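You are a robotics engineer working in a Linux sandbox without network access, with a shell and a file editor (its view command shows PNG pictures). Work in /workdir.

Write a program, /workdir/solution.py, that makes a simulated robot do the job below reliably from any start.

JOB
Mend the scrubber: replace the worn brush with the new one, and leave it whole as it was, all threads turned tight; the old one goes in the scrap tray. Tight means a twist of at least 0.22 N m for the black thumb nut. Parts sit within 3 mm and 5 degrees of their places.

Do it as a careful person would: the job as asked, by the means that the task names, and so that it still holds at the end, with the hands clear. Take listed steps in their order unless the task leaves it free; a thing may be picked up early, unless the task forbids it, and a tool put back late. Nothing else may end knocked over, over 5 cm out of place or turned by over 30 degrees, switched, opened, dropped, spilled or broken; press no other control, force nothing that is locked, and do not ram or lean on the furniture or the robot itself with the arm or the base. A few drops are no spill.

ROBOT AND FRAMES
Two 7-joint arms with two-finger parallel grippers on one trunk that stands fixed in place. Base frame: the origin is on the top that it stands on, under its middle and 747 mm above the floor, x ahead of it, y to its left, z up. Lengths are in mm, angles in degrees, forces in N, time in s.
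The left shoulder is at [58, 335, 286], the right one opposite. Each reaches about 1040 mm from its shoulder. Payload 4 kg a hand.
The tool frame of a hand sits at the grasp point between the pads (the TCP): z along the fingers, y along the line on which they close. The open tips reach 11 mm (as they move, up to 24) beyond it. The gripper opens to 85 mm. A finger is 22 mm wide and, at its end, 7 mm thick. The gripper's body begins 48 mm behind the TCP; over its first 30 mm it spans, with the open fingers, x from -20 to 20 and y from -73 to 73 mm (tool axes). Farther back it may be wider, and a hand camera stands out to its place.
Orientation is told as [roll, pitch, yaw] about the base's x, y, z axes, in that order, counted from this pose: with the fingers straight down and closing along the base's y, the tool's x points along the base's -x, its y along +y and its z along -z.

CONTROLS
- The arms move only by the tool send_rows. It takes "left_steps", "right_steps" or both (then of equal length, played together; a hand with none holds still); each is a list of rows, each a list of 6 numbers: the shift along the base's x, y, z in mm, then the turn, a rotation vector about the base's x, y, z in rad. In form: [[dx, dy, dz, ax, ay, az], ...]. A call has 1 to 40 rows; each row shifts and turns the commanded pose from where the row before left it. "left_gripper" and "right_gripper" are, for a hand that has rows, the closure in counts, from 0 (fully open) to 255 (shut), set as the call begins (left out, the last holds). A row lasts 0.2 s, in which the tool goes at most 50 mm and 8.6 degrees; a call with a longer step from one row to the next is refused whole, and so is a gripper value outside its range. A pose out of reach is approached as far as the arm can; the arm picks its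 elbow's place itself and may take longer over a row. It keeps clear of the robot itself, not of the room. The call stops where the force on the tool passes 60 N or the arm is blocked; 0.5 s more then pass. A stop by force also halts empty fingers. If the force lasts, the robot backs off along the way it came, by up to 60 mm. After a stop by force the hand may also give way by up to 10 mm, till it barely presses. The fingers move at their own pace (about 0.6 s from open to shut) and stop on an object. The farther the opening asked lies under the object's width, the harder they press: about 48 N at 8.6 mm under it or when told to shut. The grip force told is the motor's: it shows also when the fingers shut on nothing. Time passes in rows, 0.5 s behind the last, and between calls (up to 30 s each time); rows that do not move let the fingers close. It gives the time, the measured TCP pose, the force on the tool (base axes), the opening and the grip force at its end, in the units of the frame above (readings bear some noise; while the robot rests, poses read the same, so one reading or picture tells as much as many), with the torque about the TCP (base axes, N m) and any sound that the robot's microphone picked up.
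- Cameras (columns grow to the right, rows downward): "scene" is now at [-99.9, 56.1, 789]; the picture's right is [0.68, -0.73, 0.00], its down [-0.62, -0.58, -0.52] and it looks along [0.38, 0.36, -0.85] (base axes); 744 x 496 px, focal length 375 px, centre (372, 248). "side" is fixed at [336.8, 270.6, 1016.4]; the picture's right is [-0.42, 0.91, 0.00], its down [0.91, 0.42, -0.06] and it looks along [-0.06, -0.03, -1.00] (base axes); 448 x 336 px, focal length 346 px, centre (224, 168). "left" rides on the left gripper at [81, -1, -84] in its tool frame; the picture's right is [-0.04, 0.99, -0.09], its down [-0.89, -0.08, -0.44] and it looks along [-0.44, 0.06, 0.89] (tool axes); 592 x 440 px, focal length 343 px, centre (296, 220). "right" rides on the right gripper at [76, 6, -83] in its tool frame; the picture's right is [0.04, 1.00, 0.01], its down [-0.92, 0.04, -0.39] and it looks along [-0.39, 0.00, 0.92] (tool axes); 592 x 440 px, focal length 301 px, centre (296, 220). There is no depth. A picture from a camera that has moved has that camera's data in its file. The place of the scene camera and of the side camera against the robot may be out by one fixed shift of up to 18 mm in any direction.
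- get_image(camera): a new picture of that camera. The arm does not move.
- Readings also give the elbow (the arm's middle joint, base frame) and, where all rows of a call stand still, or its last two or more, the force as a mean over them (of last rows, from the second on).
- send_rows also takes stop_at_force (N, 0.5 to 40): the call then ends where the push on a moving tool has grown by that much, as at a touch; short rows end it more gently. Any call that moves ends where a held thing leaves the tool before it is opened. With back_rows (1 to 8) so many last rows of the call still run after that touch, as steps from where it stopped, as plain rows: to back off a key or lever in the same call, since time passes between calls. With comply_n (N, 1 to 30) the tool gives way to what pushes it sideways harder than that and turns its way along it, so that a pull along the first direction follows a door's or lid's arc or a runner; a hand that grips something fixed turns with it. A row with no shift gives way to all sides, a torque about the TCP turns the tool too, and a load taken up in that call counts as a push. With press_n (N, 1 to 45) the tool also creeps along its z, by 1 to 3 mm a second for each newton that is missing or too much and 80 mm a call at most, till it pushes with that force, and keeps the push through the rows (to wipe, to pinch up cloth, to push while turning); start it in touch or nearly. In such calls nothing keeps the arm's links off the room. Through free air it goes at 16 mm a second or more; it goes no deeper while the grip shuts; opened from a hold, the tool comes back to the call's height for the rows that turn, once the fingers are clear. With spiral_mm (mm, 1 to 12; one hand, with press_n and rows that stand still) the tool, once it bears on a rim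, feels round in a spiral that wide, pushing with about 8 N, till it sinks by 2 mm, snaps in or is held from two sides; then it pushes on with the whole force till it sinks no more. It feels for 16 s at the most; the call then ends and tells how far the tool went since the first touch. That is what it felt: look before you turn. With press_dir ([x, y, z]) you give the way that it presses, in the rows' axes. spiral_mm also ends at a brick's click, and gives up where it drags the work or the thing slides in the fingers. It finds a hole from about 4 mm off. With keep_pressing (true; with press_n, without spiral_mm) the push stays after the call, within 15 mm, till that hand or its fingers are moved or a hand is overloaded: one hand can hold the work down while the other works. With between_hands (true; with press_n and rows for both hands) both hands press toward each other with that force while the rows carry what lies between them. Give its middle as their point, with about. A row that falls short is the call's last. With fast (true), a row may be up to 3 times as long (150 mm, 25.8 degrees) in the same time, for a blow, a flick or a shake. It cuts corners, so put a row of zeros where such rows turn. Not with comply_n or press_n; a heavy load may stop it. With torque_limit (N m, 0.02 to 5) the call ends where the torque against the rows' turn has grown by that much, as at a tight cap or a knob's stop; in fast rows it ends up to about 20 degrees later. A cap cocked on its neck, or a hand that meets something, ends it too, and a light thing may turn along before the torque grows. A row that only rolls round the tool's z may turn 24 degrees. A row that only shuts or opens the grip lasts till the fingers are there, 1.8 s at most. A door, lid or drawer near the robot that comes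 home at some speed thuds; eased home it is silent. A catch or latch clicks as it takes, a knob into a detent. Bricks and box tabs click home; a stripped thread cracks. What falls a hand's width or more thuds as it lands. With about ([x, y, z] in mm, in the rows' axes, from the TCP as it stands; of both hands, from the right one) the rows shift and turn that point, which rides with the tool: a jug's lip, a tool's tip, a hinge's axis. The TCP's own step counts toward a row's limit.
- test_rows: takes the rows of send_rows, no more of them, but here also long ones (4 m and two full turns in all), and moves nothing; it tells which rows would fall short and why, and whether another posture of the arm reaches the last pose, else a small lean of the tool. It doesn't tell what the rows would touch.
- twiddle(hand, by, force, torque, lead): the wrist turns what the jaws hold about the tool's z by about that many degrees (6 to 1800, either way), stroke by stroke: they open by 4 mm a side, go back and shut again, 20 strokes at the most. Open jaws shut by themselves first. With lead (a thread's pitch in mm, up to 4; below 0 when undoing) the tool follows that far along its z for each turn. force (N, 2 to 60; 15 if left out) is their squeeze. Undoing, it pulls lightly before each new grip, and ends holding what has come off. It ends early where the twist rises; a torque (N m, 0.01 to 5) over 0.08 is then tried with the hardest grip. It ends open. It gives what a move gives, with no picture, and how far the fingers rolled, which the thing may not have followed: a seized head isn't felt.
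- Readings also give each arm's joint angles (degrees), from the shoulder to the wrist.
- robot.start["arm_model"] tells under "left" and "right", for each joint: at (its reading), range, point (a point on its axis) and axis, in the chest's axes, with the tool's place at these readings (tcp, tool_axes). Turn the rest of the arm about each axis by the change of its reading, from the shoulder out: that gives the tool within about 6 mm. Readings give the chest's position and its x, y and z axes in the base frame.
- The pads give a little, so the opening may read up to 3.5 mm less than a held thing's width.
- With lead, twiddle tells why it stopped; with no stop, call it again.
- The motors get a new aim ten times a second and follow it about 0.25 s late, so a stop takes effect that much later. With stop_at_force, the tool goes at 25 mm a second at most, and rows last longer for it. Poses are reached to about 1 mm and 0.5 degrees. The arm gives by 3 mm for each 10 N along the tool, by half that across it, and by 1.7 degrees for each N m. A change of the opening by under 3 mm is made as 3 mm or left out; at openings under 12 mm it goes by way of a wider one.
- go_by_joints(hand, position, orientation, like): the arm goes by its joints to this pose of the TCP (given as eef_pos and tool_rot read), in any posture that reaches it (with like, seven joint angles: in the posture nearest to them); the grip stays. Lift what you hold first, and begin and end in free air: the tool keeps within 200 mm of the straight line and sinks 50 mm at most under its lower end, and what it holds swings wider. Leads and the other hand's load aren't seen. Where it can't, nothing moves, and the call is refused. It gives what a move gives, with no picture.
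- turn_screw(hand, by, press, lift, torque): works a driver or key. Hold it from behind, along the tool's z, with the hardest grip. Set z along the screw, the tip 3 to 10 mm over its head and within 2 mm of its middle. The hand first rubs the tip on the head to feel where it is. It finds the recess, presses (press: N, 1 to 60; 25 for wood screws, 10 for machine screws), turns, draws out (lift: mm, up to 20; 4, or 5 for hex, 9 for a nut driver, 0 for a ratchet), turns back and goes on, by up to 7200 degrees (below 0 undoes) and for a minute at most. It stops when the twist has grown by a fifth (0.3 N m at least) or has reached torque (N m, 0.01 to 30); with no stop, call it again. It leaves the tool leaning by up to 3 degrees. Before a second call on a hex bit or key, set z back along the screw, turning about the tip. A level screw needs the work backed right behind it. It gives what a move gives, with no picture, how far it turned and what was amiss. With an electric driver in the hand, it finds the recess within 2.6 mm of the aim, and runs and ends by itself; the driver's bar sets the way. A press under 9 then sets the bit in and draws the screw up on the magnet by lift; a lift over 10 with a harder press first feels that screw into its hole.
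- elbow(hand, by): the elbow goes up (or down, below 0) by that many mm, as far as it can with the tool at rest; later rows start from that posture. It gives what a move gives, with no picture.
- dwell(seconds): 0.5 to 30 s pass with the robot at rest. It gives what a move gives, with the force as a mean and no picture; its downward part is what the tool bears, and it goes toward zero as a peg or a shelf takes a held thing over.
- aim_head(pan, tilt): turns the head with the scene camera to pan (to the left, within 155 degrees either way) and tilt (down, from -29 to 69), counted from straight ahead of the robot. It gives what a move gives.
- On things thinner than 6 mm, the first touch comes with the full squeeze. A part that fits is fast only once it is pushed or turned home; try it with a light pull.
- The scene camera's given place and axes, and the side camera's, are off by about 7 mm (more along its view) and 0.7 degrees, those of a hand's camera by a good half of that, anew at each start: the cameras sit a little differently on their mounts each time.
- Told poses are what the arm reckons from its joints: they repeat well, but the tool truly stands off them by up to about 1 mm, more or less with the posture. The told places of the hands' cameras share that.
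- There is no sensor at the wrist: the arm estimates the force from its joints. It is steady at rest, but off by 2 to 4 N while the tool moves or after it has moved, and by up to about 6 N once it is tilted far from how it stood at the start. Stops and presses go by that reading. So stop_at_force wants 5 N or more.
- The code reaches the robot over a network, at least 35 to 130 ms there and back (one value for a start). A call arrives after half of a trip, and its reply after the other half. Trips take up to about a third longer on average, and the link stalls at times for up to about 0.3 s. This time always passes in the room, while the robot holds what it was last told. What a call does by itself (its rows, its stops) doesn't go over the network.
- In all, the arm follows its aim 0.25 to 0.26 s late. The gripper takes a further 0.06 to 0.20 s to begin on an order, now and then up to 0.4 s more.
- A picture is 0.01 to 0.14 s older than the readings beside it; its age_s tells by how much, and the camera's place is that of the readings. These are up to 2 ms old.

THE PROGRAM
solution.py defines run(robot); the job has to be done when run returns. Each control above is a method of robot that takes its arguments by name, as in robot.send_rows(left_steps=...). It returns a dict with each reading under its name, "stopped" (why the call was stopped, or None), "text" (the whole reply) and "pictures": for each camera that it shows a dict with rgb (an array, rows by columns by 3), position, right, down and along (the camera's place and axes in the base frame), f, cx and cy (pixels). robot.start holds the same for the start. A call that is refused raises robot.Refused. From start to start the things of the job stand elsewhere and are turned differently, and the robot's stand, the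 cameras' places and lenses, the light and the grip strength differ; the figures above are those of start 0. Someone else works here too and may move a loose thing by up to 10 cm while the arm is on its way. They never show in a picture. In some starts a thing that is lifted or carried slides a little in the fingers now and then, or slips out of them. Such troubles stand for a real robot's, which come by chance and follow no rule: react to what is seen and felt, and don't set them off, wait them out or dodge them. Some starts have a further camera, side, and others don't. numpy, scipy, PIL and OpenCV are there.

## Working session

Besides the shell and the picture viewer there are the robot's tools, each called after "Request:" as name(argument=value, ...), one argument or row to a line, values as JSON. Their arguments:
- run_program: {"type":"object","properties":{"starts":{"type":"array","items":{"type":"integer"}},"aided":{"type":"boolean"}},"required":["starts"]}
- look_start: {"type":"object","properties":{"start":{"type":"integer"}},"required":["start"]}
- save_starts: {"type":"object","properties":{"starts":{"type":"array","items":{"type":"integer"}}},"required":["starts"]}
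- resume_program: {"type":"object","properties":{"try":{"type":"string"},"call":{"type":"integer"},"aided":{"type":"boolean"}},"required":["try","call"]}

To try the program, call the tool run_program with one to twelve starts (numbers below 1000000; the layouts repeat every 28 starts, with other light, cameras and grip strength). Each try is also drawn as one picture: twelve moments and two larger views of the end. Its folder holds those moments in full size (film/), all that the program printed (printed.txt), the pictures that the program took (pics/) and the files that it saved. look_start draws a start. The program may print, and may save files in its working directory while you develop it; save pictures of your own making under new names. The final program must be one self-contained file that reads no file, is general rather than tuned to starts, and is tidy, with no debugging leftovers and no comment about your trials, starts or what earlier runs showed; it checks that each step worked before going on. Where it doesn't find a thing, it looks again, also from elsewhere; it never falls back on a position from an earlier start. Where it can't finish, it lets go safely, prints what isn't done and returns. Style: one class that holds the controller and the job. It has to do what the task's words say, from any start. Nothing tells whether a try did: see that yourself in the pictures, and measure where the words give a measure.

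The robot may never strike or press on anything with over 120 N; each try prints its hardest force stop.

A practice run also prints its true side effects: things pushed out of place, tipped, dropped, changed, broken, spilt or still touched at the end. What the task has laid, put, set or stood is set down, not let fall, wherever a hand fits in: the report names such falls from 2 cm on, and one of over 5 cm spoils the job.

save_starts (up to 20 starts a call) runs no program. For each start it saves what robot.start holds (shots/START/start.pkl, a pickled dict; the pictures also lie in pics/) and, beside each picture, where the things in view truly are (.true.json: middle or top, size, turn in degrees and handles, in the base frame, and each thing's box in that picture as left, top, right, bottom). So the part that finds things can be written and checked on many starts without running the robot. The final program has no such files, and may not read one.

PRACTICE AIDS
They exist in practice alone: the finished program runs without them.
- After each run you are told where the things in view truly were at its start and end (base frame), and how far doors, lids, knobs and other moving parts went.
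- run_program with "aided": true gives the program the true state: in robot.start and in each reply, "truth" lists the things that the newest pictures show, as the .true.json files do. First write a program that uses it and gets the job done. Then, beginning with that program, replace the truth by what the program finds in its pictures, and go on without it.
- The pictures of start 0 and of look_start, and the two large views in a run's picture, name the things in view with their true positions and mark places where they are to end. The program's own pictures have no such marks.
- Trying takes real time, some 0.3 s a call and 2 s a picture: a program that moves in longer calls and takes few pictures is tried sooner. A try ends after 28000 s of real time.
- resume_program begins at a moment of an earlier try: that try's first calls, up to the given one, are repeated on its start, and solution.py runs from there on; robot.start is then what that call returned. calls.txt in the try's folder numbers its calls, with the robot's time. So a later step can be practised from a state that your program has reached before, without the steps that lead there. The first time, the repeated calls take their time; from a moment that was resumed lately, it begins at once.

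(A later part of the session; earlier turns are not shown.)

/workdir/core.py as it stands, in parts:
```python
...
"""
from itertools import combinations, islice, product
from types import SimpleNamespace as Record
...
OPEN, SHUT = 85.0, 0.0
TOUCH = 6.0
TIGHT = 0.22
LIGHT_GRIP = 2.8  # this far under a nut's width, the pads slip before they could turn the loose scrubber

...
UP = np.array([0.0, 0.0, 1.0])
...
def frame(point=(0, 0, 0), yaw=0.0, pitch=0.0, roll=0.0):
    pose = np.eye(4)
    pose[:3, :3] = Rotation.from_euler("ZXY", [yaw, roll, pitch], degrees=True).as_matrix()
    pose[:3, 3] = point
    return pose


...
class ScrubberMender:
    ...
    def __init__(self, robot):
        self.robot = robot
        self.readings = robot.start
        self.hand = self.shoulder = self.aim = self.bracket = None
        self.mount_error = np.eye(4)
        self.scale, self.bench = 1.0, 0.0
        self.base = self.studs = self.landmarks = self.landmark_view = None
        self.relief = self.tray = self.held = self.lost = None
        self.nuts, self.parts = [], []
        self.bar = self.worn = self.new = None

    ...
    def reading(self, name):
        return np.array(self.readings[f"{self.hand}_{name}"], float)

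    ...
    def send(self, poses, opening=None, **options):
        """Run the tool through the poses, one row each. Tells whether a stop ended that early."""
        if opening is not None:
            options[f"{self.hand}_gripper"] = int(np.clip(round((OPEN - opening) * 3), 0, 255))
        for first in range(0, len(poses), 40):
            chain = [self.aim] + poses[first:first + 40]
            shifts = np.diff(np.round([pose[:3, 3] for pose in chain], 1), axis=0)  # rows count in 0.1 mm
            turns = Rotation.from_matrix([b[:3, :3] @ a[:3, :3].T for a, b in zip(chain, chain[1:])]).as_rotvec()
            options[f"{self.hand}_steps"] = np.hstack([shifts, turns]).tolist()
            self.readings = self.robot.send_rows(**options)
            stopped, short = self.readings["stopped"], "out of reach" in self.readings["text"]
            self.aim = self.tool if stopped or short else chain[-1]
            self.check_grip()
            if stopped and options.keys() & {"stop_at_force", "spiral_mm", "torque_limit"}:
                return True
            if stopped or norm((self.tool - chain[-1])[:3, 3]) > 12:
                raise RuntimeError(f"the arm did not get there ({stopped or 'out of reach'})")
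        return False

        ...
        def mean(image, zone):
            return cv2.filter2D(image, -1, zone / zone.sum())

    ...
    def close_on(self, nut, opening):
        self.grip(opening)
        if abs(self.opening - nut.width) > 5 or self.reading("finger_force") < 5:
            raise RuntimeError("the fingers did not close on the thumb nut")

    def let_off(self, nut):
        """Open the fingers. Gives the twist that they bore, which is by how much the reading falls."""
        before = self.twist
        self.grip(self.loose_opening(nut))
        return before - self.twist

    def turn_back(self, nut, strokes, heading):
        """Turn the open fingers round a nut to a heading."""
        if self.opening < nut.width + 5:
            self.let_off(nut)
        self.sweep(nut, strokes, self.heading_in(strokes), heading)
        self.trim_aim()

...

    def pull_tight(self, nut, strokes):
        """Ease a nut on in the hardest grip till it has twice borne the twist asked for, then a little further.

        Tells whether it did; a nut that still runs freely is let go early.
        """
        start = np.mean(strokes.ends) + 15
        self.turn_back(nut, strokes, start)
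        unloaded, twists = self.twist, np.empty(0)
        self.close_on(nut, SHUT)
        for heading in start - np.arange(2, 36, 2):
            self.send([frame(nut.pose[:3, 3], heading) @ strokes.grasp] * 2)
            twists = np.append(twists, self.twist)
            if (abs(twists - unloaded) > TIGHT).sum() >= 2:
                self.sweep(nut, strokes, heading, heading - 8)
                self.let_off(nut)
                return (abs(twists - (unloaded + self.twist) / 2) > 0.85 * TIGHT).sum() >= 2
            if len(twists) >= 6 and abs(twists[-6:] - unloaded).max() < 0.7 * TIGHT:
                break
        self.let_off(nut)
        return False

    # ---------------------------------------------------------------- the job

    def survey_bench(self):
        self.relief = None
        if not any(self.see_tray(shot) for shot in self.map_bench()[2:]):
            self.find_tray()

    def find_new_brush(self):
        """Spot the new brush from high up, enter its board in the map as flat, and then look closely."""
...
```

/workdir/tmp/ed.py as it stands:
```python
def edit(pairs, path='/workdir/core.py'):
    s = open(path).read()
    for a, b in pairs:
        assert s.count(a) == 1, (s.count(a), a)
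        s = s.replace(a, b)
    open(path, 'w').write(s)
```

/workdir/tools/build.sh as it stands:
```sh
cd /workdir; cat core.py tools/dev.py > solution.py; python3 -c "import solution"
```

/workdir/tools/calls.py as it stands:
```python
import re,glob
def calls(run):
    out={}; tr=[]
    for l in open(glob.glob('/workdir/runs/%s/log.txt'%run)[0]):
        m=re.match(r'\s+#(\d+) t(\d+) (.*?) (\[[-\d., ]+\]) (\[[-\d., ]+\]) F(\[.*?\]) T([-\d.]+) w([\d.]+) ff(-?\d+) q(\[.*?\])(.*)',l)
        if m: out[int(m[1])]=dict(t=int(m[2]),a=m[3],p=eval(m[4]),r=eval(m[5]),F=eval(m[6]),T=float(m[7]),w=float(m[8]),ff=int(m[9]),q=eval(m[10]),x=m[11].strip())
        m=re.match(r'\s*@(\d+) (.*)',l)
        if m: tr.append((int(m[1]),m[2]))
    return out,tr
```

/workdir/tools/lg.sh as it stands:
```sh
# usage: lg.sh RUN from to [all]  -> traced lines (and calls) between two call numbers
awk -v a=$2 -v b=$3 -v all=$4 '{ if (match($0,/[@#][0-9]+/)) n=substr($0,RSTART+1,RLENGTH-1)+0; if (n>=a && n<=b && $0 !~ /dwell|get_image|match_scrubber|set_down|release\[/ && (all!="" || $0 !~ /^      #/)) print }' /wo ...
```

Request:
run_program(
  starts=[54,52,44,43],
)

```text
start 54: the program ran to its end; ended at 1208 s after 713 calls; force stops 0; side effects: none; picture: runs/018_start54/film.png
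truly, at the start (base frame, mm): scrubber base middle [397.0, 335.0, 35.0], turned 89.0 degrees; new brush middle [543.0, 604.0, 27.0], turned -29.0 degrees; clamp bar middle [396.0, 245.0, 62.0], turned 89.0 degrees; side brush middle [398.0, 412.0, 30.0], turned -91.0 degrees; clamp bar middle [398.0, 424.0, 62.0], turned -91.0 degrees; black thumb nut middle [445.0, 245.0, 75.0], turned 89.0 degrees; black thumb nut middle [348.0, 246.0, 77.0], turned 4.0 degrees; black thumb nut middle [446.0, 424.0, 75.0], turned 89.0 degrees; black thumb nut middle [349.0, 425.0, 75.0], turned 89.0 degrees; worn brush middle [396.0, 252.0, 30.0], turned 89.0 degrees; scrub scrap top [203.0, 156.0, -4.0], turned 65.0 degrees; spares board middle [557.0, 610.0, -4.0], turned 54.0 degrees; scrap tray middle [203.0, 156.0, 8.0], turned 65.0 degrees; boot scrubber leaflet middle [100.0, 624.0, 117.0], turned 58.0 degrees
truly, at the end (base frame, mm): scrubber base middle [380.0, 357.0, 35.0], turned 63.0 degrees; new brush middle [345.0, 288.0, 30.0], turned 63.0 degrees; clamp bar middle [339.0, 278.0, 62.0], turned 63.0 degrees; side brush middle [415.0, 426.0, 30.0], turned -117.0 degrees; clamp bar middle [421.0, 437.0, 62.0], turned -117.0 degrees; black thumb nut middle [382.0, 256.0, 75.0], turned 46.0 degrees; black thumb nut middle [296.0, 300.0, 75.0], turned 79.0 degrees; black thumb nut middle [464.0, 415.0, 75.0], turned 40.0 degrees; black thumb nut middle [378.0, 459.0, 75.0], turned 49.0 degrees; worn brush middle [206.0, 159.0, 23.0], turned 65.0 degrees; scrub scrap top [203.0, 156.0, -4.0], turned 65.0 degrees; spares board middle [557.0, 610.0, -4.0], turned 54.0 degrees; scrap tray middle [203.0, 156.0, 8.0], turned 65.0 degrees; boot scrubber leaflet middle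 [100.0, 624.0, 117.0], turned 58.0 degrees
The scrubber is mended.

start 52: the program ran to its end; ended at 1150 s after 675 calls; force stops 0; side effects: none; picture: runs/018_start52/film.png
truly, at the start (base frame, mm): scrubber base middle [525.0, 483.0, 41.0], turned 48.0 degrees; new brush middle [676.0, 701.0, 32.0], turned -64.0 degrees; clamp bar middle [460.0, 411.0, 71.0], turned 48.0 degrees; side brush middle [582.0, 546.0, 36.0], turned -132.0 degrees; clamp bar middle [591.0, 556.0, 70.0], turned -132.0 degrees; black thumb nut middle [500.0, 375.0, 86.0], turned 54.0 degrees; black thumb nut middle [421.0, 446.0, 85.0], turned -104.0 degrees; black thumb nut middle [630.0, 521.0, 85.0], turned 48.0 degrees; black thumb nut middle [551.0, 592.0, 85.0], turned 48.0 degrees; worn brush middle [465.0, 416.0, 36.0], turned 48.0 degrees; scrub scrap top [323.0, 274.0, -1.0], turned 32.0 degrees; scrap tray middle [323.0, 274.0, 10.0], turned 32.0 degrees; boot scrubber leaflet middle [317.0, 753.0, 119.0], turned 47.0 degrees
truly, at the end (base frame, mm): scrubber base middle [525.0, 484.0, 41.0], turned 48.0 degrees; new brush middle [468.0, 420.0, 36.0], turned 48.0 degrees; clamp bar middle [461.0, 411.0, 70.0], turned 48.0 degrees; side brush middle [582.0, 546.0, 36.0], turned -132.0 degrees; clamp bar middle [590.0, 556.0, 70.0], turned -132.0 degrees; black thumb nut middle [499.0, 375.0, 85.0], turned 97.0 degrees; black thumb nut middle [420.0, 446.0, 86.0], turned 101.0 degrees; black thumb nut middle [630.0, 521.0, 85.0], turned 33.0 degrees; black thumb nut middle [551.0, 592.0, 85.0], turned 33.0 degrees; worn brush middle [342.0, 279.0, 29.0], turned 32.0 degrees; scrub scrap top [323.0, 274.0, -1.0], turned 32.0 degrees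; spares board middle [679.0, 714.0, -1.0], turned 44.0 degrees; boot scrubber leaflet middle [317.0, 753.0, 119.0], turned 47.0 degrees; scrap tray middle [323.0, 274.0, 10.0], turned 32.0 degrees
Mishap: the new brush does not sit in the fingers as it should.
The scrubber is mended.

start 44: the program ran to its end; ended at 1327 s after 792 calls; force stops 0; side effects: none; picture: runs/018_start44/film.png
truly, at the start (base frame, mm): scrubber base middle [421.0, 311.0, 33.0], turned 49.0 degrees; new brush middle [574.0, 560.0, 26.0], turned -29.0 degrees; clamp bar middle [360.0, 242.0, 61.0], turned 49.0 degrees; side brush middle [473.0, 370.0, 29.0], turned -131.0 degrees; clamp bar middle [481.0, 380.0, 61.0], turned -131.0 degrees; black thumb nut middle [397.0, 209.0, 76.0], turned -141.0 degrees; black thumb nut middle [323.0, 275.0, 75.0], turned -164.0 degrees; black thumb nut middle [519.0, 347.0, 74.0], turned 49.0 degrees; black thumb nut middle [444.0, 412.0, 74.0], turned 49.0 degrees; worn brush middle [365.0, 247.0, 29.0], turned 49.0 degrees; scrub scrap top [186.0, 122.0, -6.0], turned 57.0 degrees; spares board middle [567.0, 584.0, -6.0], turned 47.0 degrees; scrap tray middle [186.0, 122.0, 6.0], turned 57.0 degrees; boot scrubber leaflet middle [159.0, 615.0, 117.0], turned 48.0 degrees
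truly, at the end (base frame, mm): scrubber base middle [421.0, 311.0, 33.0], turned 49.0 degrees; new brush middle [369.0, 251.0, 29.0], turned 49.0 degrees; clamp bar middle [360.0, 242.0, 61.0], turned 48.0 degrees; side brush middle [473.0, 370.0, 29.0], turned -131.0 degrees; clamp bar middle [481.0, 380.0, 61.0], turned -131.0 degrees; black thumb nut middle [398.0, 209.0, 74.0], turned 11.0 degrees; black thumb nut middle [323.0, 274.0, 74.0], turned -175.0 degrees; black thumb nut middle [518.0, 347.0, 74.0], turned 28.0 degrees; black thumb nut middle [444.0, 412.0, 74.0], turned 27.0 degrees; worn brush middle [187.0, 123.0, 22.0], turned 57.0 degrees; scrub scrap top [186.0, 122.0, -6.0], turned 57.0 degrees; spares board middle [567.0, 584.0, -6.0], turned 47.0 degrees; scrap tray middle [186.0, 122.0, 6.0], turned 57.0 degrees; boot scrubber leaflet middle [159.0, 615.0, 117.0], turned 48.0 degrees
The scrubber is mended.

start 43: the program ran to its end; ended at 1088 s after 655 calls; force stops 0; side effects: none; picture: runs/018_start43/film.png
truly, at the start (base frame, mm): scrubber base middle [554.0, -432.0, 43.0], turned -41.0 degrees; new brush middle [733.0, -630.0, 36.0], turned -48.0 degrees; clamp bar middle [483.0, -371.0, 72.0], turned -41.0 degrees; side brush middle [615.0, -484.0, 39.0], turned 139.0 degrees; clamp bar middle [625.0, -492.0, 72.0], turned 139.0 degrees; black thumb nut middle [450.0, -409.0, 87.0], turned 37.0 degrees; black thumb nut middle [516.0, -332.0, 85.0], turned -41.0 degrees; black thumb nut middle [592.0, -531.0, 85.0], turned -41.0 degrees; black thumb nut middle [658.0, -454.0, 85.0], turned -41.0 degrees; worn brush middle [488.0, -375.0, 39.0], turned -41.0 degrees; scrub scrap top [310.0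, -345.0, 4.0], turned -16.0 degrees; scrap tray middle [310.0, -345.0, 15.0], turned -16.0 degrees; boot scrubber leaflet middle [747.0, -179.0, 123.0], turned -51.0 degrees
truly, at the end (base frame, mm): scrubber base middle [554.0, -431.0, 43.0], turned -41.0 degrees; new brush middle [493.0, -379.0, 39.0], turned -41.0 degrees; clamp bar middle [484.0, -370.0, 72.0], turned -41.0 degrees; side brush middle [615.0, -484.0, 39.0], turned 139.0 degrees; clamp bar middle [624.0, -492.0, 72.0], turned 139.0 degrees; black thumb nut middle [450.0, -409.0, 85.0], turned 85.0 degrees; black thumb nut middle [516.0, -332.0, 85.0], turned 28.0 degrees; black thumb nut middle [591.0, -531.0, 85.0], turned -57.0 degrees; black thumb nut middle [657.0, -454.0, 85.0], turned -60.0 degrees; worn brush middle [335.0, -363.0, 32.0], turned -16.0 degrees; scrub scrap top [310.0, -345.0, 4.0], turned -16.0 degrees; spares board middle [769.0, -620.0, 4.0], turned -41.0 degrees; scrap tray middle [310.0, -345.0, 15.0], turned -16.0 degrees; boot scrubber leaflet middle [747.0, -179.0, 123.0], turned -51.0 degrees
The scrubber is mended.
```

```bash
cd /workdir && ls runs/018_start52 | grep -v state; cat > tools/tight.py <<'E'
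"""usage: tight.py RUNGLOB -> last strokes and pulls of each tightening"""
import sys,glob,re; sys.path.insert(0,'/workdir/tools')
from calls import calls
for d in sorted(glob.glob('/workdir/runs/%s*'%sys.argv[1])):
    run=d.split('/')[-1]; C,tr=calls(run); P=0
    b=[t for n,t in tr if t.startswith('measure_s')][0]; home=float(b.split()[4])+97*float(b.split(' s')[-1])
    for i,(n,t) in enumerate(tr):
        if t.startswith('pull_tight'):
            P+=1
            if 'True' in t:
                k=n-1
                while not C[k]['a'].startswith('[255'): k-=1
                u=(C[k-1]['T']+C[n]['T'])/2
                z=[float(x.split('->')[1].split()[3])-home for _,x in tr[i:i+5] if x.startswith('find_part')]
                print(run[9:],'@%d'%n,'pulls',P,'u%.2f/%.2f |'%(C[k-1]['T'],C[n]['T']),*['%d'%round(100*(C[j]['T']-u)) for j in range(k+1,n) if j in C],'| dz%.1f'%z[0] if z else ''); P=0
E
python3 tools/tight.py 018
```

```text
calls.txt
film
film.png
log.txt
pics
printed.txt
solution.py
43 @474 pulls 4 u-0.14/-0.17 | 0 23 -21 -15 12 38 29 | dz0.1
43 @605 pulls 4 u-0.17/-0.11 | 2 16 -18 -20 -19 37 0 -28 48 | dz-0.2
43 @639 pulls 1 u-0.13/-0.13 | -2 13 -14 41 -19 46 25 
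43 @654 pulls 1 u-0.17/-0.15 | -22 -14 21 43 -8 
44 @556 pulls 7 u-0.04/-0.08 | 10 -12 -7 24 32 30 23 | dz-1.0
44 @733 pulls 7 u0.06/-0.18 | -6 -5 10 0 4 33 -2 -28 7 -5 -13 49 | dz-0.6
44 @772 pulls 2 u-0.02/0.01 | 22 18 24 68 
44 @791 pulls 1 u-0.10/-0.08 | 30 20 9 4 -19 -22 7 36 55 
52 @507 pulls 5 u-0.06/0.00 | 11 12 15 11 5 24 8 2 19 24 12 | dz1.0
52 @628 pulls 3 u0.19/0.14 | -28 -14 -29 34 | dz-0.3
52 @659 pulls 1 u0.09/0.17 | 19 -11 8 -1 20 49 
52 @674 pulls 1 u0.10/0.10 | 19 21 -24 24 21 
54 @479 pulls 6 u0.16/0.10 | -7 2 -4 6 -23 -9 -7 17 32 26 | dz0.5
54 @645 pulls 7 u0.04/0.00 | 19 6 9 16 0 -5 20 -5 30 27 40 | dz0.4
54 @680 pulls 1 u0.04/-0.04 | -16 4 -21 35 -4 
54 @712 pulls 2 u0.01/0.01 | 22 16 34 -4 55 49 
```

```bash
cd /workdir && cat > tmp/t5.py <<'E'
import sys,glob,re; sys.path.insert(0,'/workdir/tools')
from calls import calls
for run in sys.argv[1:]:
    C,tr=calls(run)
    for i,(n,t) in enumerate(tr):
        if t.startswith('pull_tight'):
            k=n-1
            while not C[k]['a'].startswith('[255'): k-=1
            f=lambda j:'%d'%round(100*C[j]['T']) if j in C else '-'
            print(run[9:],'@%d'%n,'prev',f(k-5),f(k-4),('!' if k-3 in C and 'torque' in C[k-3]['x'] else '')+f(k-3),f(k-2),'| open',f(k-1),'shut',f(k),'|',*[f(j) for j in range(k+1,n)],'| open',f(n),t.split('-> ')[1], 'Fz %.1f'%(C[n-1]['F'][2]-C[n]['F'][2]))
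E
python3 tmp/t5.py 018_start52; python3 tmp/t5.py 018_start44 | sed -n 3,16p
```

```text
52 @441 prev 19 19 14 1 | open 18 shut 14 | 10 13 10 16 19 13 | open 19 False  Fz 3.2
52 @462 prev 4 -2 7 4 | open 11 shut -2 | 4 -2 4 6 14 11 | open 6 False  Fz -1.1
52 @476 prev 9 11 !4 8 | open 1 shut 4 | 17 11 9 10 13 13 13 | open 13 False  Fz -0.5
52 @489 prev 7 9 -2 8 | open 13 shut 2 | 4 3 12 4 10 9 | open 8 False  Fz 0.1
52 @507 prev -2 4 4 3 | open -6 shut 9 | 8 9 12 8 2 21 5 -1 16 21 9 | open 0 True  Fz 0.3
52 @604 prev 3 8 !6 10 | open 5 shut 8 | 15 18 14 24 17 13 19 17 11 18 | open 18 False  Fz 0.1
52 @617 prev 7 9 14 17 | open 16 shut 11 | 7 11 21 23 23 19 | open 16 False  Fz 0.2
52 @628 prev 4 9 !0 19 | open 19 shut -5 | -11 3 -12 51 | open 14 True  Fz 0.5
52 @659 prev - - 3 22 | open 9 shut 16 | 32 2 21 12 33 62 | open 17 True  Fz -0.2
52 @674 prev - - 19 13 | open 10 shut -3 | 29 31 -14 34 31 | open 10 True  Fz 0.9
44 @503 prev -7 -9 -9 -9 | open 5 shut 7 | -3 -6 2 -3 -3 -12 -5 -14 -7 -3 2 -8 -8 -14 -19 -14 -9 | open -11 False  Fz 0.3
44 @516 prev -4 0 -6 1 | open 1 shut 3 | -1 -1 -4 -5 -6 -7 | open 5 False  Fz 0.3
44 @529 prev -18 -17 !-11 -11 | open -8 shut -4 | -4 -5 -7 -8 -12 -20 | open -21 False  Fz 0.0
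44 @542 prev -6 -4 -7 -4 | open -18 shut -19 | -5 -5 -14 -12 -4 -4 | open -1 False  Fz 0.2
44 @556 prev -9 -9 !15 -1 | open -4 shut -6 | 4 -18 -13 18 26 24 17 | open -8 True  Fz 0.5
44 @615 prev -7 -6 !-9 -6 | open 3 shut 7 | 9 11 11 11 3 3 | open -8 False  Fz 0.0
44 @643 prev 4 6 !0 1 | open -2 shut -13 | -11 -21 -20 -14 -17 1 6 -8 -2 | open -2 False  Fz -0.1
44 @675 prev -2 -2 -10 -6 | open -7 shut -26 | -14 -13 -24 -10 -2 -1 -5 -3 -4 | open -9 False  Fz 0.7
44 @688 prev -6 1 !-3 -2 | open -10 shut -20 | -19 -20 -18 -24 -6 -15 | open -15 False  Fz 0.3
44 @701 prev -1 -2 -4 -6 | open -13 shut -13 | -11 -10 -16 -15 -19 -13 | open -14 False  Fz 0.1
44 @714 prev -1 -2 -15 -20 | open -6 shut -6 | 2 2 -4 -10 -4 -15 | open -15 False  Fz 0.2
44 @733 prev -5 -7 !-3 4 | open 6 shut -4 | -12 -11 4 -6 -2 27 -8 -34 1 -11 -19 43 | open -18 True  Fz 0.5
44 @761 prev - - -3 -5 | open -27 shut -7 | 1 16 35 | open -5 False  Fz -0.2
44 @772 prev -7 -10 !-41 -28 | open -2 shut 10 | 22 18 24 67 | open 1 True  Fz -0.2
```

```bash
cd /workdir && cat > tmp/t6.py <<'E'
import sys,glob,re; sys.path.insert(0,'/workdir/tools')
import numpy as np
from calls import calls
for N in (2,6,12,24):
  free=[];X=[]
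  for d in sorted(glob.glob('/workdir/runs/01[68]_*')):
    run=d.split('/')[-1]; C,tr=calls(run)
    P=[(n,t) for n,t in tr if t.startswith(('pull_tight','Mishap','Done'))]
    for i,(n,t) in enumerate(P):
        if t.startswith('pull_tight') and all(x[1].startswith('pull_t') for x in P[i+1:i+3]):
            k=n-1
            while not C[k]['a'].startswith('[255'): k-=1
            idle=[C[j]['T'] for j in range(k) if j in C and C[j]['ff']<2 and not C[j]['a'].startswith('go')][-N:]
            x=np.array([C[j]['T'] for j in range(k+1,n)])-np.mean(idle); X+=list(x)
            free.append(round(abs(x).max(),2))
  print(N,len(free),'sd %.3f'%np.std(X),'mean %.3f'%np.mean(X),sorted(free)[-6:])
E
python3 tmp/t6.py | sed 's/np.float64//g'
```

```text
2 43 sd 0.080 mean 0.009 [(0.18), (0.2), (0.2), (0.2), (0.22), (0.22)]
6 43 sd 0.072 mean 0.010 [(0.17), (0.17), (0.18), (0.2), (0.2), (0.22)]
12 43 sd 0.071 mean 0.008 [(0.16), (0.16), (0.17), (0.2), (0.22), (0.23)]
24 43 sd 0.071 mean 0.007 [(0.17), (0.17), (0.19), (0.19), (0.19), (0.25)]
```

```bash
cd /workdir
cat > tmp/e26.py <<'E'
from ed import edit
import re
s=open('/workdir/core.py').read()
a=s.index('    def pull_tight'); b=s.index('    # ---------------------------------------------------------------- the job')
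edit([
(s[a:b],'''    def pull_tight(self, nut, strokes):
        """Ease a nut on in the hardest grip, bearing down so that the scrubber stays, and read the twist at each step.

        Tells whether the twist passed the one asked for by more than the readings' noise can account for.
        """
        def turned(angle, press):
            return [frame(nut.pose[:3, 3] - press * UP, start - angle) @ strokes.grasp] * 2

        start, twists = np.mean(strokes.ends) + 15, np.empty(0)
        self.turn_back(nut, strokes, start)
        unloaded = np.mean(self.idle_twists)
        self.close_on(nut, SHUT)
        for angle in range(2, 36, 2):
            self.send(turned(angle, 5))
            twists = np.append(twists, abs(self.twist - unloaded))
            tight = (twists - TIGHT).clip(0).sum() > TWIST_NOISE
            if tight or len(twists) >= 6 and twists[-6:].max() < TWIST_NOISE:
                break
        self.send(turned(angle + 4, 5) + turned(angle + 4, 0))
        self.let_off(nut)
        return tight

'''),
('TIGHT = 0.22\n','TIGHT, TWIST_NOISE = 0.22, 0.16\n'),
('from itertools import','from collections import deque\nfrom itertools import'),
('''        self.mount_error = np.eye(4)
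''','''        self.mount_error = np.eye(4)
        self.idle_twists = deque(maxlen=8)
'''),
('''            self.aim = self.tool if stopped or short else chain[-1]
''','''            self.aim = self.tool if stopped or short else chain[-1]
            if self.reading("finger_force") < 2:
                self.idle_twists.append(self.twist)
'''),
])
E
cd tmp && python3 e26.py && cd .. && sed -i "s/u=(C\[k-1\]\['T'\]+C\[n\]\['T'\])\/2/I=[C[j]['T'] for j in range(k) if j in C and C[j]['ff']<2 and not C[j]['a'].startswith('go')][-8:]; u=sum(I)\/8/; s/'u%.2f\/%.2f |'%(C\[k-1\]\['T'\],C\[n\]\['T'\])/'u%.2f |'%u/" tools/tight.py && sh tools/build.sh && cp core.py tmp/core_v3.py
```

```text
(no output)
```

Request:
run_program(
  starts=[57,62,45,46,47,49,50,51,53],
)

```text
start 57: the program ran to its end; ended at 1327 s after 814 calls; force stops 0; side effects: none; picture: runs/019_start57/film.png
truly, at the start (base frame, mm): scrubber base middle [590.0, -392.0, 34.0], turned -59.0 degrees; new brush middle [754.0, -635.0, 28.0], turned -54.0 degrees; clamp bar middle [543.0, -312.0, 62.0], turned -59.0 degrees; side brush middle [631.0, -460.0, 30.0], turned 121.0 degrees; clamp bar middle [638.0, -471.0, 62.0], turned 121.0 degrees; black thumb nut middle [500.0, -338.0, 76.0], turned -59.0 degrees; black thumb nut middle [586.0, -287.0, 77.0], turned -127.0 degrees; black thumb nut middle [595.0, -497.0, 76.0], turned -59.0 degrees; black thumb nut middle [681.0, -446.0, 76.0], turned -59.0 degrees; worn brush middle [547.0, -318.0, 30.0], turned -59.0 degrees; scrub scrap top [330.0, -299.0, -5.0], turned -38.0 degrees; boot scrubber leaflet middle [735.0, -201.0, 119.0], turned -36.0 degrees; scrap tray middle [330.0, -299.0, 7.0], turned -38.0 degrees
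truly, at the end (base frame, mm): scrubber base middle [591.0, -392.0, 34.0], turned -59.0 degrees; new brush middle [551.0, -323.0, 30.0], turned -60.0 degrees; clamp bar middle [544.0, -312.0, 62.0], turned 120.0 degrees; side brush middle [631.0, -460.0, 30.0], turned 121.0 degrees; clamp bar middle [638.0, -471.0, 62.0], turned 121.0 degrees; black thumb nut middle [501.0, -337.0, 76.0], turned -12.0 degrees; black thumb nut middle [587.0, -287.0, 76.0], turned 38.0 degrees; black thumb nut middle [595.0, -497.0, 76.0], turned -70.0 degrees; black thumb nut middle [681.0, -446.0, 76.0], turned -69.0 degrees; worn brush middle [335.0, -300.0, 23.0], turned 142.0 degrees; scrub scrap top [330.0, -299.0, -5.0], turned -38.0 degrees; spares board middle [776.0, -670.0, -5.0], turned -50.0 degrees; boot scrubber leaflet middle [735.0, -201.0, 119.0], turned -36.0 degrees; scrap tray middle [330.0, -299.0, 7.0], turned -38.0 degrees
Mishap: the thumb nut does not sit in the fingers as it should.
The scrubber is mended.

start 62: the program ran to its end; ended at 1116 s after 646 calls; force stops 0; side effects: none; picture: runs/019_start62/film.png
truly, at the start (base frame, mm): scrubber base middle [522.0, -393.0, 42.0], turned -62.0 degrees; new brush middle [725.0, -640.0, 34.0], turned 127.0 degrees; clamp bar middle [477.0, -309.0, 71.0], turned -62.0 degrees; side brush middle [561.0, -466.0, 37.0], turned 118.0 degrees; clamp bar middle [567.0, -478.0, 71.0], turned 118.0 degrees; black thumb nut middle [431.0, -333.0, 86.0], turned -26.0 degrees; black thumb nut middle [523.0, -284.0, 85.0], turned -62.0 degrees; black thumb nut middle [522.0, -502.0, 85.0], turned -62.0 degrees; black thumb nut middle [613.0, -453.0, 85.0], turned -62.0 degrees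; worn brush middle [480.0, -315.0, 37.0], turned -62.0 degrees; scrub scrap top [277.0, -253.0, 1.0], turned -48.0 degrees; scrap tray middle [277.0, -253.0, 13.0], turned -48.0 degrees
truly, at the end (base frame, mm): scrubber base middle [522.0, -392.0, 42.0], turned -62.0 degrees; new brush middle [483.0, -319.0, 37.0], turned -62.0 degrees; clamp bar middle [477.0, -308.0, 71.0], turned -62.0 degrees; side brush middle [561.0, -465.0, 37.0], turned 118.0 degrees; clamp bar middle [567.0, -477.0, 71.0], turned 118.0 degrees; black thumb nut middle [431.0, -332.0, 85.0], turned -77.0 degrees; black thumb nut middle [522.0, -284.0, 85.0], turned 49.0 degrees; black thumb nut middle [521.0, -501.0, 85.0], turned -79.0 degrees; black thumb nut middle [613.0, -452.0, 85.0], turned -77.0 degrees; worn brush middle [284.0, -260.0, 30.0], turned 144.0 degrees; scrub scrap top [277.0, -253.0, 1.0], turned -48.0 degrees; spares board middle [704.0, -664.0, 1.0], turned -49.0 degrees; boot scrubber leaflet middle [733.0, -210.0, 120.0], turned -50.0 degrees; scrap tray middle [277.0, -253.0, 13.0], turned -48.0 degrees
The scrubber is mended.

start 45: the program ran to its end; ended at 1059 s after 631 calls; force stops 0; side effects: none; picture: runs/019_start45/film.png
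truly, at the start (base frame, mm): scrubber base middle [518.0, -511.0, 45.0], turned -52.0 degrees; new brush middle [718.0, -703.0, 36.0], turned 116.0 degrees; clamp bar middle [457.0, -433.0, 75.0], turned -52.0 degrees; side brush middle [571.0, -579.0, 40.0], turned 128.0 degrees; clamp bar middle [579.0, -590.0, 75.0], turned 128.0 degrees; black thumb nut middle [415.0, -466.0, 90.0], turned 100.0 degrees; black thumb nut middle [500.0, -400.0, 91.0], turned 168.0 degrees; black thumb nut middle [536.0, -622.0, 89.0], turned -52.0 degrees; black thumb nut middle [621.0, -557.0, 89.0], turned -52.0 degrees; worn brush middle [462.0, -439.0, 40.0], turned -52.0 degrees; scrub scrap top [277.0, -309.0, 2.0], turned -53.0 degrees; boot scrubber leaflet middle [690.0, -266.0, 128.0], turned -38.0 degrees; spares board middle [710.0, -679.0, 2.0], turned -44.0 degrees
truly, at the end (base frame, mm): scrubber base middle [518.0, -511.0, 45.0], turned -52.0 degrees; new brush middle [465.0, -444.0, 40.0], turned -52.0 degrees; clamp bar middle [457.0, -434.0, 75.0], turned -52.0 degrees; side brush middle [571.0, -579.0, 40.0], turned 128.0 degrees; clamp bar middle [579.0, -590.0, 75.0], turned 128.0 degrees; black thumb nut middle [415.0, -466.0, 89.0], turned 119.0 degrees; black thumb nut middle [500.0, -400.0, 89.0], turned -52.0 degrees; black thumb nut middle [536.0, -622.0, 89.0], turned -65.0 degrees; black thumb nut middle [621.0, -557.0, 89.0], turned -61.0 degrees; worn brush middle [296.0, -332.0, 32.0], turned 127.0 degrees; scrub scrap top [277.0, -309.0, 2.0], turned -53.0 degrees; spares board middle [710.0, -679.0, 2.0], turned -44.0 degrees; boot scrubber leaflet middle [690.0, -266.0, 128.0], turned -38.0 degrees; scrap tray middle [277.0, -309.0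, 15.0], turned -53.0 degrees
The scrubber is mended.

start 46: the program ran to its end; ended at 1280 s after 701 calls; force stops 0; side effects: none; picture: runs/019_start46/film.png
truly, at the start (base frame, mm): scrubber base middle [487.0, -596.0, 45.0], turned -62.0 degrees; new brush middle [672.0, -782.0, 36.0], turned 150.0 degrees; clamp bar middle [439.0, -505.0, 76.0], turned -62.0 degrees; side brush middle [528.0, -674.0, 40.0], turned 118.0 degrees; clamp bar middle [534.0, -686.0, 76.0], turned 118.0 degrees; black thumb nut middle [390.0, -531.0, 91.0], turned -62.0 degrees; black thumb nut middle [488.0, -480.0, 94.0], turned -58.0 degrees; black thumb nut middle [485.0, -712.0, 91.0], turned -62.0 degrees; black thumb nut middle [583.0, -661.0, 91.0], turned -62.0 degrees; worn brush middle [443.0, -512.0, 40.0], turned -62.0 degrees; scrub scrap top [257.0, -410.0, 1.0], turned -12.0 degrees; scrap tray middle [257.0, -410.0, 13.0], turned -12.0 degrees; yellow t-shirt middle [201.0, -10.0, 23.0], its own corners (two of the hem, then the upper outer ends) [[218.0, -2.0, -1.0], [152.0, 12.0, -1.0], [111.0, 20.0, 3.0], [299.0, -9.0, -2.0]], the middle of its top edge [115.0, 67.0, -1.0], 24% lying open
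truly, at the end (base frame, mm): scrubber base middle [486.0, -596.0, 45.0], turned -62.0 degrees; new brush middle [446.0, -517.0, 40.0], turned -62.0 degrees; clamp bar middle [439.0, -505.0, 76.0], turned -62.0 degrees; side brush middle [527.0, -674.0, 40.0], turned 118.0 degrees; clamp bar middle [534.0, -686.0, 76.0], turned 118.0 degrees; black thumb nut middle [390.0, -531.0, 91.0], turned 93.0 degrees; black thumb nut middle [488.0, -479.0, 91.0], turned 117.0 degrees; black thumb nut middle [485.0, -712.0, 91.0], turned -81.0 degrees; black thumb nut middle [583.0, -660.0, 91.0], turned -77.0 degrees; worn brush middle [287.0, -412.0, 32.0], turned -12.0 degrees; scrub scrap top [257.0, -410.0, 1.0], turned -12.0 degrees; spares board middle [714.0, -830.0, 1.0], turned -56.0 degrees; scrap tray middle [257.0, -410.0, 13.0], turned -12.0 degrees; boot scrubber leaflet middle [744.0, -351.0, 125.0], turned -34.0 degrees
The scrubber is mended.

start 47: the program ran to its end; ended at 1404 s after 801 calls; force stops 0; side effects: none; picture: runs/019_start47/film.png
truly, at the start (base frame, mm): scrubber base middle [491.0, -383.0, 45.0], turned -57.0 degrees; new brush middle [657.0, -683.0, 37.0], turned 27.0 degrees; clamp bar middle [438.0, -302.0, 74.0], turned -57.0 degrees; side brush middle [537.0, -453.0, 40.0], turned 123.0 degrees; clamp bar middle [544.0, -464.0, 74.0], turned 123.0 degrees; black thumb nut middle [395.0, -330.0, 90.0], turned -58.0 degrees; black thumb nut middle [482.0, -273.0, 88.0], turned -57.0 degrees; black thumb nut middle [500.0, -493.0, 88.0], turned -57.0 degrees; black thumb nut middle [588.0, -436.0, 88.0], turned -57.0 degrees; worn brush middle [442.0, -308.0, 40.0], turned -57.0 degrees; scrub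 scrap top [243.0, -232.0, 4.0], turned -53.0 degrees; boot scrubber leaflet middle [735.0, -259.0, 125.0], turned -36.0 degrees; scrap tray middle [243.0, -232.0, 15.0], turned -53.0 degrees
truly, at the end (base frame, mm): scrubber base middle [491.0, -383.0, 45.0], turned -57.0 degrees; new brush middle [446.0, -312.0, 40.0], turned -57.0 degrees; clamp bar middle [439.0, -301.0, 74.0], turned -57.0 degrees; side brush middle [537.0, -453.0, 40.0], turned 123.0 degrees; clamp bar middle [544.0, -464.0, 74.0], turned 123.0 degrees; black thumb nut middle [395.0, -330.0, 88.0], turned -5.0 degrees; black thumb nut middle [483.0, -273.0, 88.0], turned 1.0 degrees; black thumb nut middle [500.0, -492.0, 88.0], turned -69.0 degrees; black thumb nut middle [588.0, -436.0, 88.0], turned -71.0 degrees; worn brush middle [252.0, -218.0, 33.0], turned -53.0 degrees; scrub scrap top [243.0, -232.0, 4.0], turned -53.0 degrees; spares board middle [669.0, -670.0, 4.0], turned -42.0 degrees; boot scrubber leaflet middle [735.0, -259.0, 125.0], turned -36.0 degrees; scrap tray middle [243.0, -232.0, 15.0], turned -53.0 degrees
The scrubber is mended.

start 49: the program ran to its end; ended at 869 s after 507 calls; force stops 0; side effects: none; picture: runs/019_start49/film.png
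truly, at the start (base frame, mm): scrubber base middle [485.0, -558.0, 42.0], turned -48.0 degrees; new brush middle [660.0, -758.0, 35.0], turned -170.0 degrees; clamp bar middle [421.0, -488.0, 71.0], turned -48.0 degrees; side brush middle [540.0, -619.0, 37.0], turned 132.0 degrees; clamp bar middle [548.0, -628.0, 71.0], turned 132.0 degrees; black thumb nut middle [384.0, -523.0, 87.0], turned 162.0 degrees; black thumb nut middle [459.0, -454.0, 85.0], turned -48.0 degrees; black thumb nut middle [511.0, -662.0, 85.0], turned -48.0 degrees; black thumb nut middle [586.0, -594.0, 85.0], turned -48.0 degrees; worn brush middle [426.0, -493.0, 37.0], turned -48.0 degrees; scrub scrap top [252.0, -365.0, 2.0], turned -48.0 degrees; scrap tray middle [252.0, -365.0, 13.0], turned -48.0 degrees; boot scrubber leaflet middle [712.0, -376.0, 123.0], turned -30.0 degrees
truly, at the end (base frame, mm): scrubber base middle [485.0, -558.0, 42.0], turned -48.0 degrees; new brush middle [430.0, -498.0, 38.0], turned -47.0 degrees; clamp bar middle [422.0, -489.0, 71.0], turned -48.0 degrees; side brush middle [540.0, -619.0, 37.0], turned 132.0 degrees; clamp bar middle [549.0, -628.0, 71.0], turned 132.0 degrees; black thumb nut middle [343.0, -654.0, 7.0], turned 177.0 degrees; black thumb nut middle [386.0, -432.0, 7.0], turned 75.0 degrees; black thumb nut middle [511.0, -662.0, 85.0], turned -48.0 degrees; black thumb nut middle [586.0, -594.0, 85.0], turned -48.0 degrees; worn brush middle [286.0, -373.0, 30.0], turned 132.0 degrees; scrub scrap top [252.0, -365.0, 2.0], turned -48.0 degrees; scrap tray middle [252.0, -365.0, 13.0], turned -48.0 degrees; boot scrubber leaflet middle [712.0, -376.0, 123.0], turned -30.0 degrees
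Mishap: the thumb nut does not sit in the fingers as it should.
Mishap: the thumb nut does not sit in the fingers as it should.
Mishap: the thumb nut does not sit in the fingers as it should.
Mishap: the thumb nut does not sit in the fingers as it should.
Mishap: the thumb nut does not sit in the fingers as it should.
Not done: fit and tighten the first nut; fit and tighten the second nut; check that the third nut is tight; check that the fourth nut is tight.

start 50: the program ran to its end; ended at 1361 s after 828 calls; force stops 0; side effects: none; picture: runs/019_start50/film.png
truly, at the start (base frame, mm): scrubber base middle [537.0, -490.0, 38.0], turned -30.0 degrees; new brush middle [703.0, -693.0, 29.0], turned 166.0 degrees; clamp bar middle [448.0, -438.0, 70.0], turned -30.0 degrees; side brush middle [614.0, -534.0, 33.0], turned 150.0 degrees; clamp bar middle [627.0, -541.0, 70.0], turned 150.0 degrees; black thumb nut middle [420.0, -487.0, 87.0], turned -51.0 degrees; black thumb nut middle [476.0, -390.0, 85.0], turned -30.0 degrees; black thumb nut middle [599.0, -590.0, 85.0], turned -30.0 degrees; black thumb nut middle [655.0, -493.0, 85.0], turned -30.0 degrees; worn brush middle [454.0, -442.0, 33.0], turned -30.0 degrees; scrub scrap top [287.0, -342.0, -6.0], turned -39.0 degrees; scrap tray middle [287.0, -342.0, 6.0], turned -39.0 degrees
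truly, at the end (base frame, mm): scrubber base middle [537.0, -489.0, 38.0], turned -30.0 degrees; new brush middle [461.0, -444.0, 33.0], turned -30.0 degrees; clamp bar middle [449.0, -438.0, 70.0], turned -30.0 degrees; side brush middle [615.0, -534.0, 33.0], turned 150.0 degrees; clamp bar middle [627.0, -541.0, 70.0], turned 150.0 degrees; black thumb nut middle [420.0, -486.0, 85.0], turned 57.0 degrees; black thumb nut middle [476.0, -389.0, 85.0], turned 8.0 degrees; black thumb nut middle [598.0, -590.0, 85.0], turned -50.0 degrees; black thumb nut middle [655.0, -493.0, 85.0], turned -45.0 degrees; worn brush middle [298.0, -351.0, 25.0], turned 141.0 degrees; scrub scrap top [287.0, -342.0, -6.0], turned -39.0 degrees; spares board middle [772.0, -700.0, -6.0], turned -64.0 degrees; boot scrubber leaflet middle [766.0, -256.0, 119.0], turned -33.0 degrees; scrap tray middle [287.0, -342.0, 6.0], turned -39.0 degrees
Mishap: the clamp bar slipped out of the fingers.
The scrubber is mended.

start 51: the program ran to its end; ended at 1302 s after 779 calls; force stops 0; side effects: none; picture: runs/019_start51/film.png
truly, at the start (base frame, mm): scrubber base middle [520.0, -480.0, 39.0], turned -65.0 degrees; new brush middle [750.0, -644.0, 31.0], turned -62.0 degrees; clamp bar middle [479.0, -395.0, 67.0], turned -65.0 degrees; side brush middle [555.0, -555.0, 34.0], turned 115.0 degrees; clamp bar middle [560.0, -566.0, 67.0], turned 115.0 degrees; black thumb nut middle [433.0, -416.0, 81.0], turned -65.0 degrees; black thumb nut middle [526.0, -373.0, 82.0], turned 86.0 degrees; black thumb nut middle [513.0, -588.0, 81.0], turned -65.0 degrees; black thumb nut middle [606.0, -544.0, 81.0], turned -65.0 degrees; worn brush middle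 [482.0, -401.0, 34.0], turned -65.0 degrees; scrub scrap top [313.0, -331.0, -2.0], turned -29.0 degrees; scrap tray middle [313.0, -331.0, 10.0], turned -29.0 degrees; boot scrubber leaflet middle [694.0, -256.0, 117.0], turned -20.0 degrees
truly, at the end (base frame, mm): scrubber base middle [519.0, -480.0, 39.0], turned -65.0 degrees; new brush middle [486.0, -406.0, 34.0], turned -65.0 degrees; clamp bar middle [480.0, -394.0, 67.0], turned -66.0 degrees; side brush middle [554.0, -555.0, 34.0], turned 115.0 degrees; clamp bar middle [559.0, -566.0, 67.0], turned 115.0 degrees; black thumb nut middle [433.0, -416.0, 81.0], turned 54.0 degrees; black thumb nut middle [526.0, -373.0, 81.0], turned -9.0 degrees; black thumb nut middle [513.0, -588.0, 81.0], turned -79.0 degrees; black thumb nut middle [606.0, -545.0, 81.0], turned -80.0 degrees; worn brush middle [348.0, -331.0, 27.0], turned -28.0 degrees; scrub scrap top [313.0, -331.0, -2.0], turned -29.0 degrees; spares board middle [728.0, -677.0, -1.0], turned -37.0 degrees; scrap tray middle [313.0, -331.0, 10.0], turned -29.0 degrees; boot scrubber leaflet middle [696.0, -256.0, 117.0], turned -20.0 degrees
Mishap: the new brush slipped out of the fingers.
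Mishap: the fingers met something at the new brush.
The scrubber is mended.

start 53: the program ran to its end; ended at 786 s after 492 calls; force stops 0; side effects: none; picture: runs/019_start53/film.png
truly, at the start (base frame, mm): scrubber base middle [403.0, -476.0, 45.0], turned -70.0 degrees; new brush middle [608.0, -733.0, 36.0], turned 154.0 degrees; clamp bar middle [368.0, -380.0, 76.0], turned -70.0 degrees; side brush middle [433.0, -559.0, 40.0], turned 110.0 degrees; clamp bar middle [438.0, -572.0, 76.0], turned 110.0 degrees; black thumb nut middle [316.0, -399.0, 91.0], turned -70.0 degrees; black thumb nut middle [420.0, -361.0, 91.0], turned -70.0 degrees; black thumb nut middle [386.0, -591.0, 91.0], turned -70.0 degrees; black thumb nut middle [490.0, -554.0, 91.0], turned -70.0 degrees; worn brush middle [371.0, -387.0, 40.0], turned -70.0 degrees; scrub scrap top [269.0, -248.0, 1.0], turned -57.0 degrees; scrap tray middle [269.0, -248.0, 13.0], turned -57.0 degrees; boot scrubber leaflet middle [713.0, -284.0, 124.0], turned -33.0 degrees; spares board middle [597.0, -740.0, 1.0], turned -36.0 degrees
truly, at the end (base frame, mm): scrubber base middle [403.0, -477.0, 45.0], turned -70.0 degrees; new brush middle [608.0, -733.0, 36.0], turned 154.0 degrees; clamp bar middle [590.0, -478.0, 2.0], turned -10.0 degrees; side brush middle [433.0, -560.0, 40.0], turned 110.0 degrees; clamp bar middle [438.0, -573.0, 76.0], turned 110.0 degrees; black thumb nut middle [505.0, -332.0, 7.0], turned 104.0 degrees; black thumb nut middle [545.0, -398.0, 7.0], turned 98.0 degrees; black thumb nut middle [386.0, -592.0, 91.0], turned -70.0 degrees; black thumb nut middle [490.0, -554.0, 91.0], turned -70.0 degrees; worn brush middle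 [370.0, -388.0, 40.0], turned -70.0 degrees; scrub scrap top [269.0, -248.0, 1.0], turned -57.0 degrees; spares board middle [597.0, -740.0, 1.0], turned -36.0 degrees
Mishap: the worn brush slipped out of the fingers.
Mishap: the worn brush was not found.
Mishap: the worn brush was not found.
Mishap: the worn brush was not found.
Mishap: the worn brush was not found.
Not done: put the worn brush in the tray; fit the new brush; fit the clamp bar; fit and tighten the first nut; fit and tighten the second nut; check that the third nut is tight; check that the fourth nut is tight.
```

```bash
cd /workdir; python3 tools/tight.py 019 | grep dz | cut -c1-90; grep "Mishap" runs/019_start49/log.txt | cut -c1-30 | tr '\n' ' '; n=$(grep -m1 "Mishap" runs/019_start49/log.txt | grep -o "^@[0-9]*" | tr -d @); echo; W=170 sh tools/lg.sh 019_start49 $((n-8)) $n 1 | sed 's/ q\[[-0-9,]*\]//'; n=$(grep -m1 "Mishap" runs/019_start53/log.txt | grep -o "^@[0-9]*" | tr -d @); W=190 sh tools/lg.sh 019_start53 $((n-3)) $((n+3)) 1 | sed 's/ q\[[-0-9,]*\]//'
```

```text
45 @471 pulls 7 u-0.03 | 30 23 5 20 38 7 | dz-0.7
45 @579 pulls 3 u-0.04 | 28 19 34 1 | dz0.6
46 @513 pulls 2 u0.11 | 12 33 20 24 56 5 | dz0.0
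46 @647 pulls 3 u0.12 | 8 43 35 | dz0.1
47 @570 pulls 7 u0.10 | 10 44 74 | dz-0.7
47 @750 pulls 6 u0.17 | 57 30 | dz-1.1
50 @586 pulls 6 u-0.08 | -1 36 5 29 -3 | dz0.2
50 @772 pulls 6 u-0.06 | -7 42 57 | dz0.8
51 @622 pulls 6 u0.09 | 40 -26 | dz-0.5
51 @726 pulls 2 u0.15 | -6 5 -19 38 -21 29 65 | dz-0.0
57 @556 pulls 6 u0.06 | 33 -11 20 -7 4 23 37 31 | dz-1.4
57 @768 pulls 7 u0.01 | -24 36 2 28 10 | dz-0.0
62 @453 pulls 5 u-0.01 | 21 16 24 48 22 | dz0.1
62 @592 pulls 5 u-0.00 | 11 33 -1 -4 18 43 41 | dz-0.2
@396 Mishap: the thumb nut doe @421 Mishap: the thumb nut doe @447 Mishap: the thumb nut doe @472 Mishap: the thumb nut doe @497 Mishap: the thumb nut doe 
#388 t721 go_by_joints [384.8,-431.1,129.7] [-0.1,-0.1,-59.7] F[-0.5,-0.3,-0.7] T0.12 w85.3 ff0 
#389 t722 [0,2] [384.7,-432.3,98.0] [0.1,0.2,-59.9] F[-0.8,-1.0,-0.4] T0.11 w85.3 ff0 
@391 see_part[nut<384.7 -431.8 15.8 y120.1>,8] -> True nut<385.0 -432.0 15.8 y120.1>
#392 t725 [124,3] [385.0,-432.5,46.4] [0.3,0.1,-60.0] F[-1.2,-0.1,-0.5] T0.1 w43.5 ff0 
#393 t727 [6.0,6] [385.1,-432.3,28.1] [0.2,0.1,-60.0] F[-0.1,-0.7,1.4] T0.1 w43.5 ff0 
#394 t729 [255,1] [385.1,-432.3,28.3] [0.2,0.1,-60.0] F[-0.2,-0.6,1.4] T0.08 w28.4 ff45 
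@396 Mishap: the nut does not sit in the fingers as it should.
@396 best_place[nut<385.0 -432.0 15.8 y120.1>,.,<-0.3 0.0 12.5 y0.0>] -> <385.1 -432.5 15.8 y120.0> 
#283 t528 [61,3] [378.1,-384.5,101.2] [0.2,-8.2,-160.0] F[0.4,0.1,0.2] T-0.08 w65.4 ff0 
#284 t531 [6.0,11] [374.0,-386.1,69.7] [0.2,-8.2,-160.0] F[1.4,-0.7,0.9] T0.02 w65.4 ff0 
#285 t533 [255,1] [374.0,-386.1,69.6] [0.2,-8.2,-160.0] F[0.4,-0.6,0.1] T-0.03 w42.6 ff67 
#286 t535 [12,24] [371.6,-380.3,92.9] [-0.4,-8.2,-159.7] F[-0.2,3.7,-2.9] T-0.21 w27.7 ff66 ['row 7: the held thing left the tool']
@286 Mishap: the worn brush slipped out of the fingers.
#287 t536 [130,1] [371.8,-380.3,92.9] [-0.4,-8.2,-159.7] F[1.1,-1.5,-2.4] T-0.21 w41.4 ff0 
#288 t537 [3] [372.2,-383.0,143.9] [-0.4,-8.2,-159.7] F[1.3,-0.7,-3.1] T0.05 w41.4 ff0 
@288 let_go[] ->  
#289 t538 [2] [372.3,-382.8,149.3] [-0.4,-8.2,-159.7] F[0.8,0.5,-2.7] T-0.07 w41.4 ff0 
```

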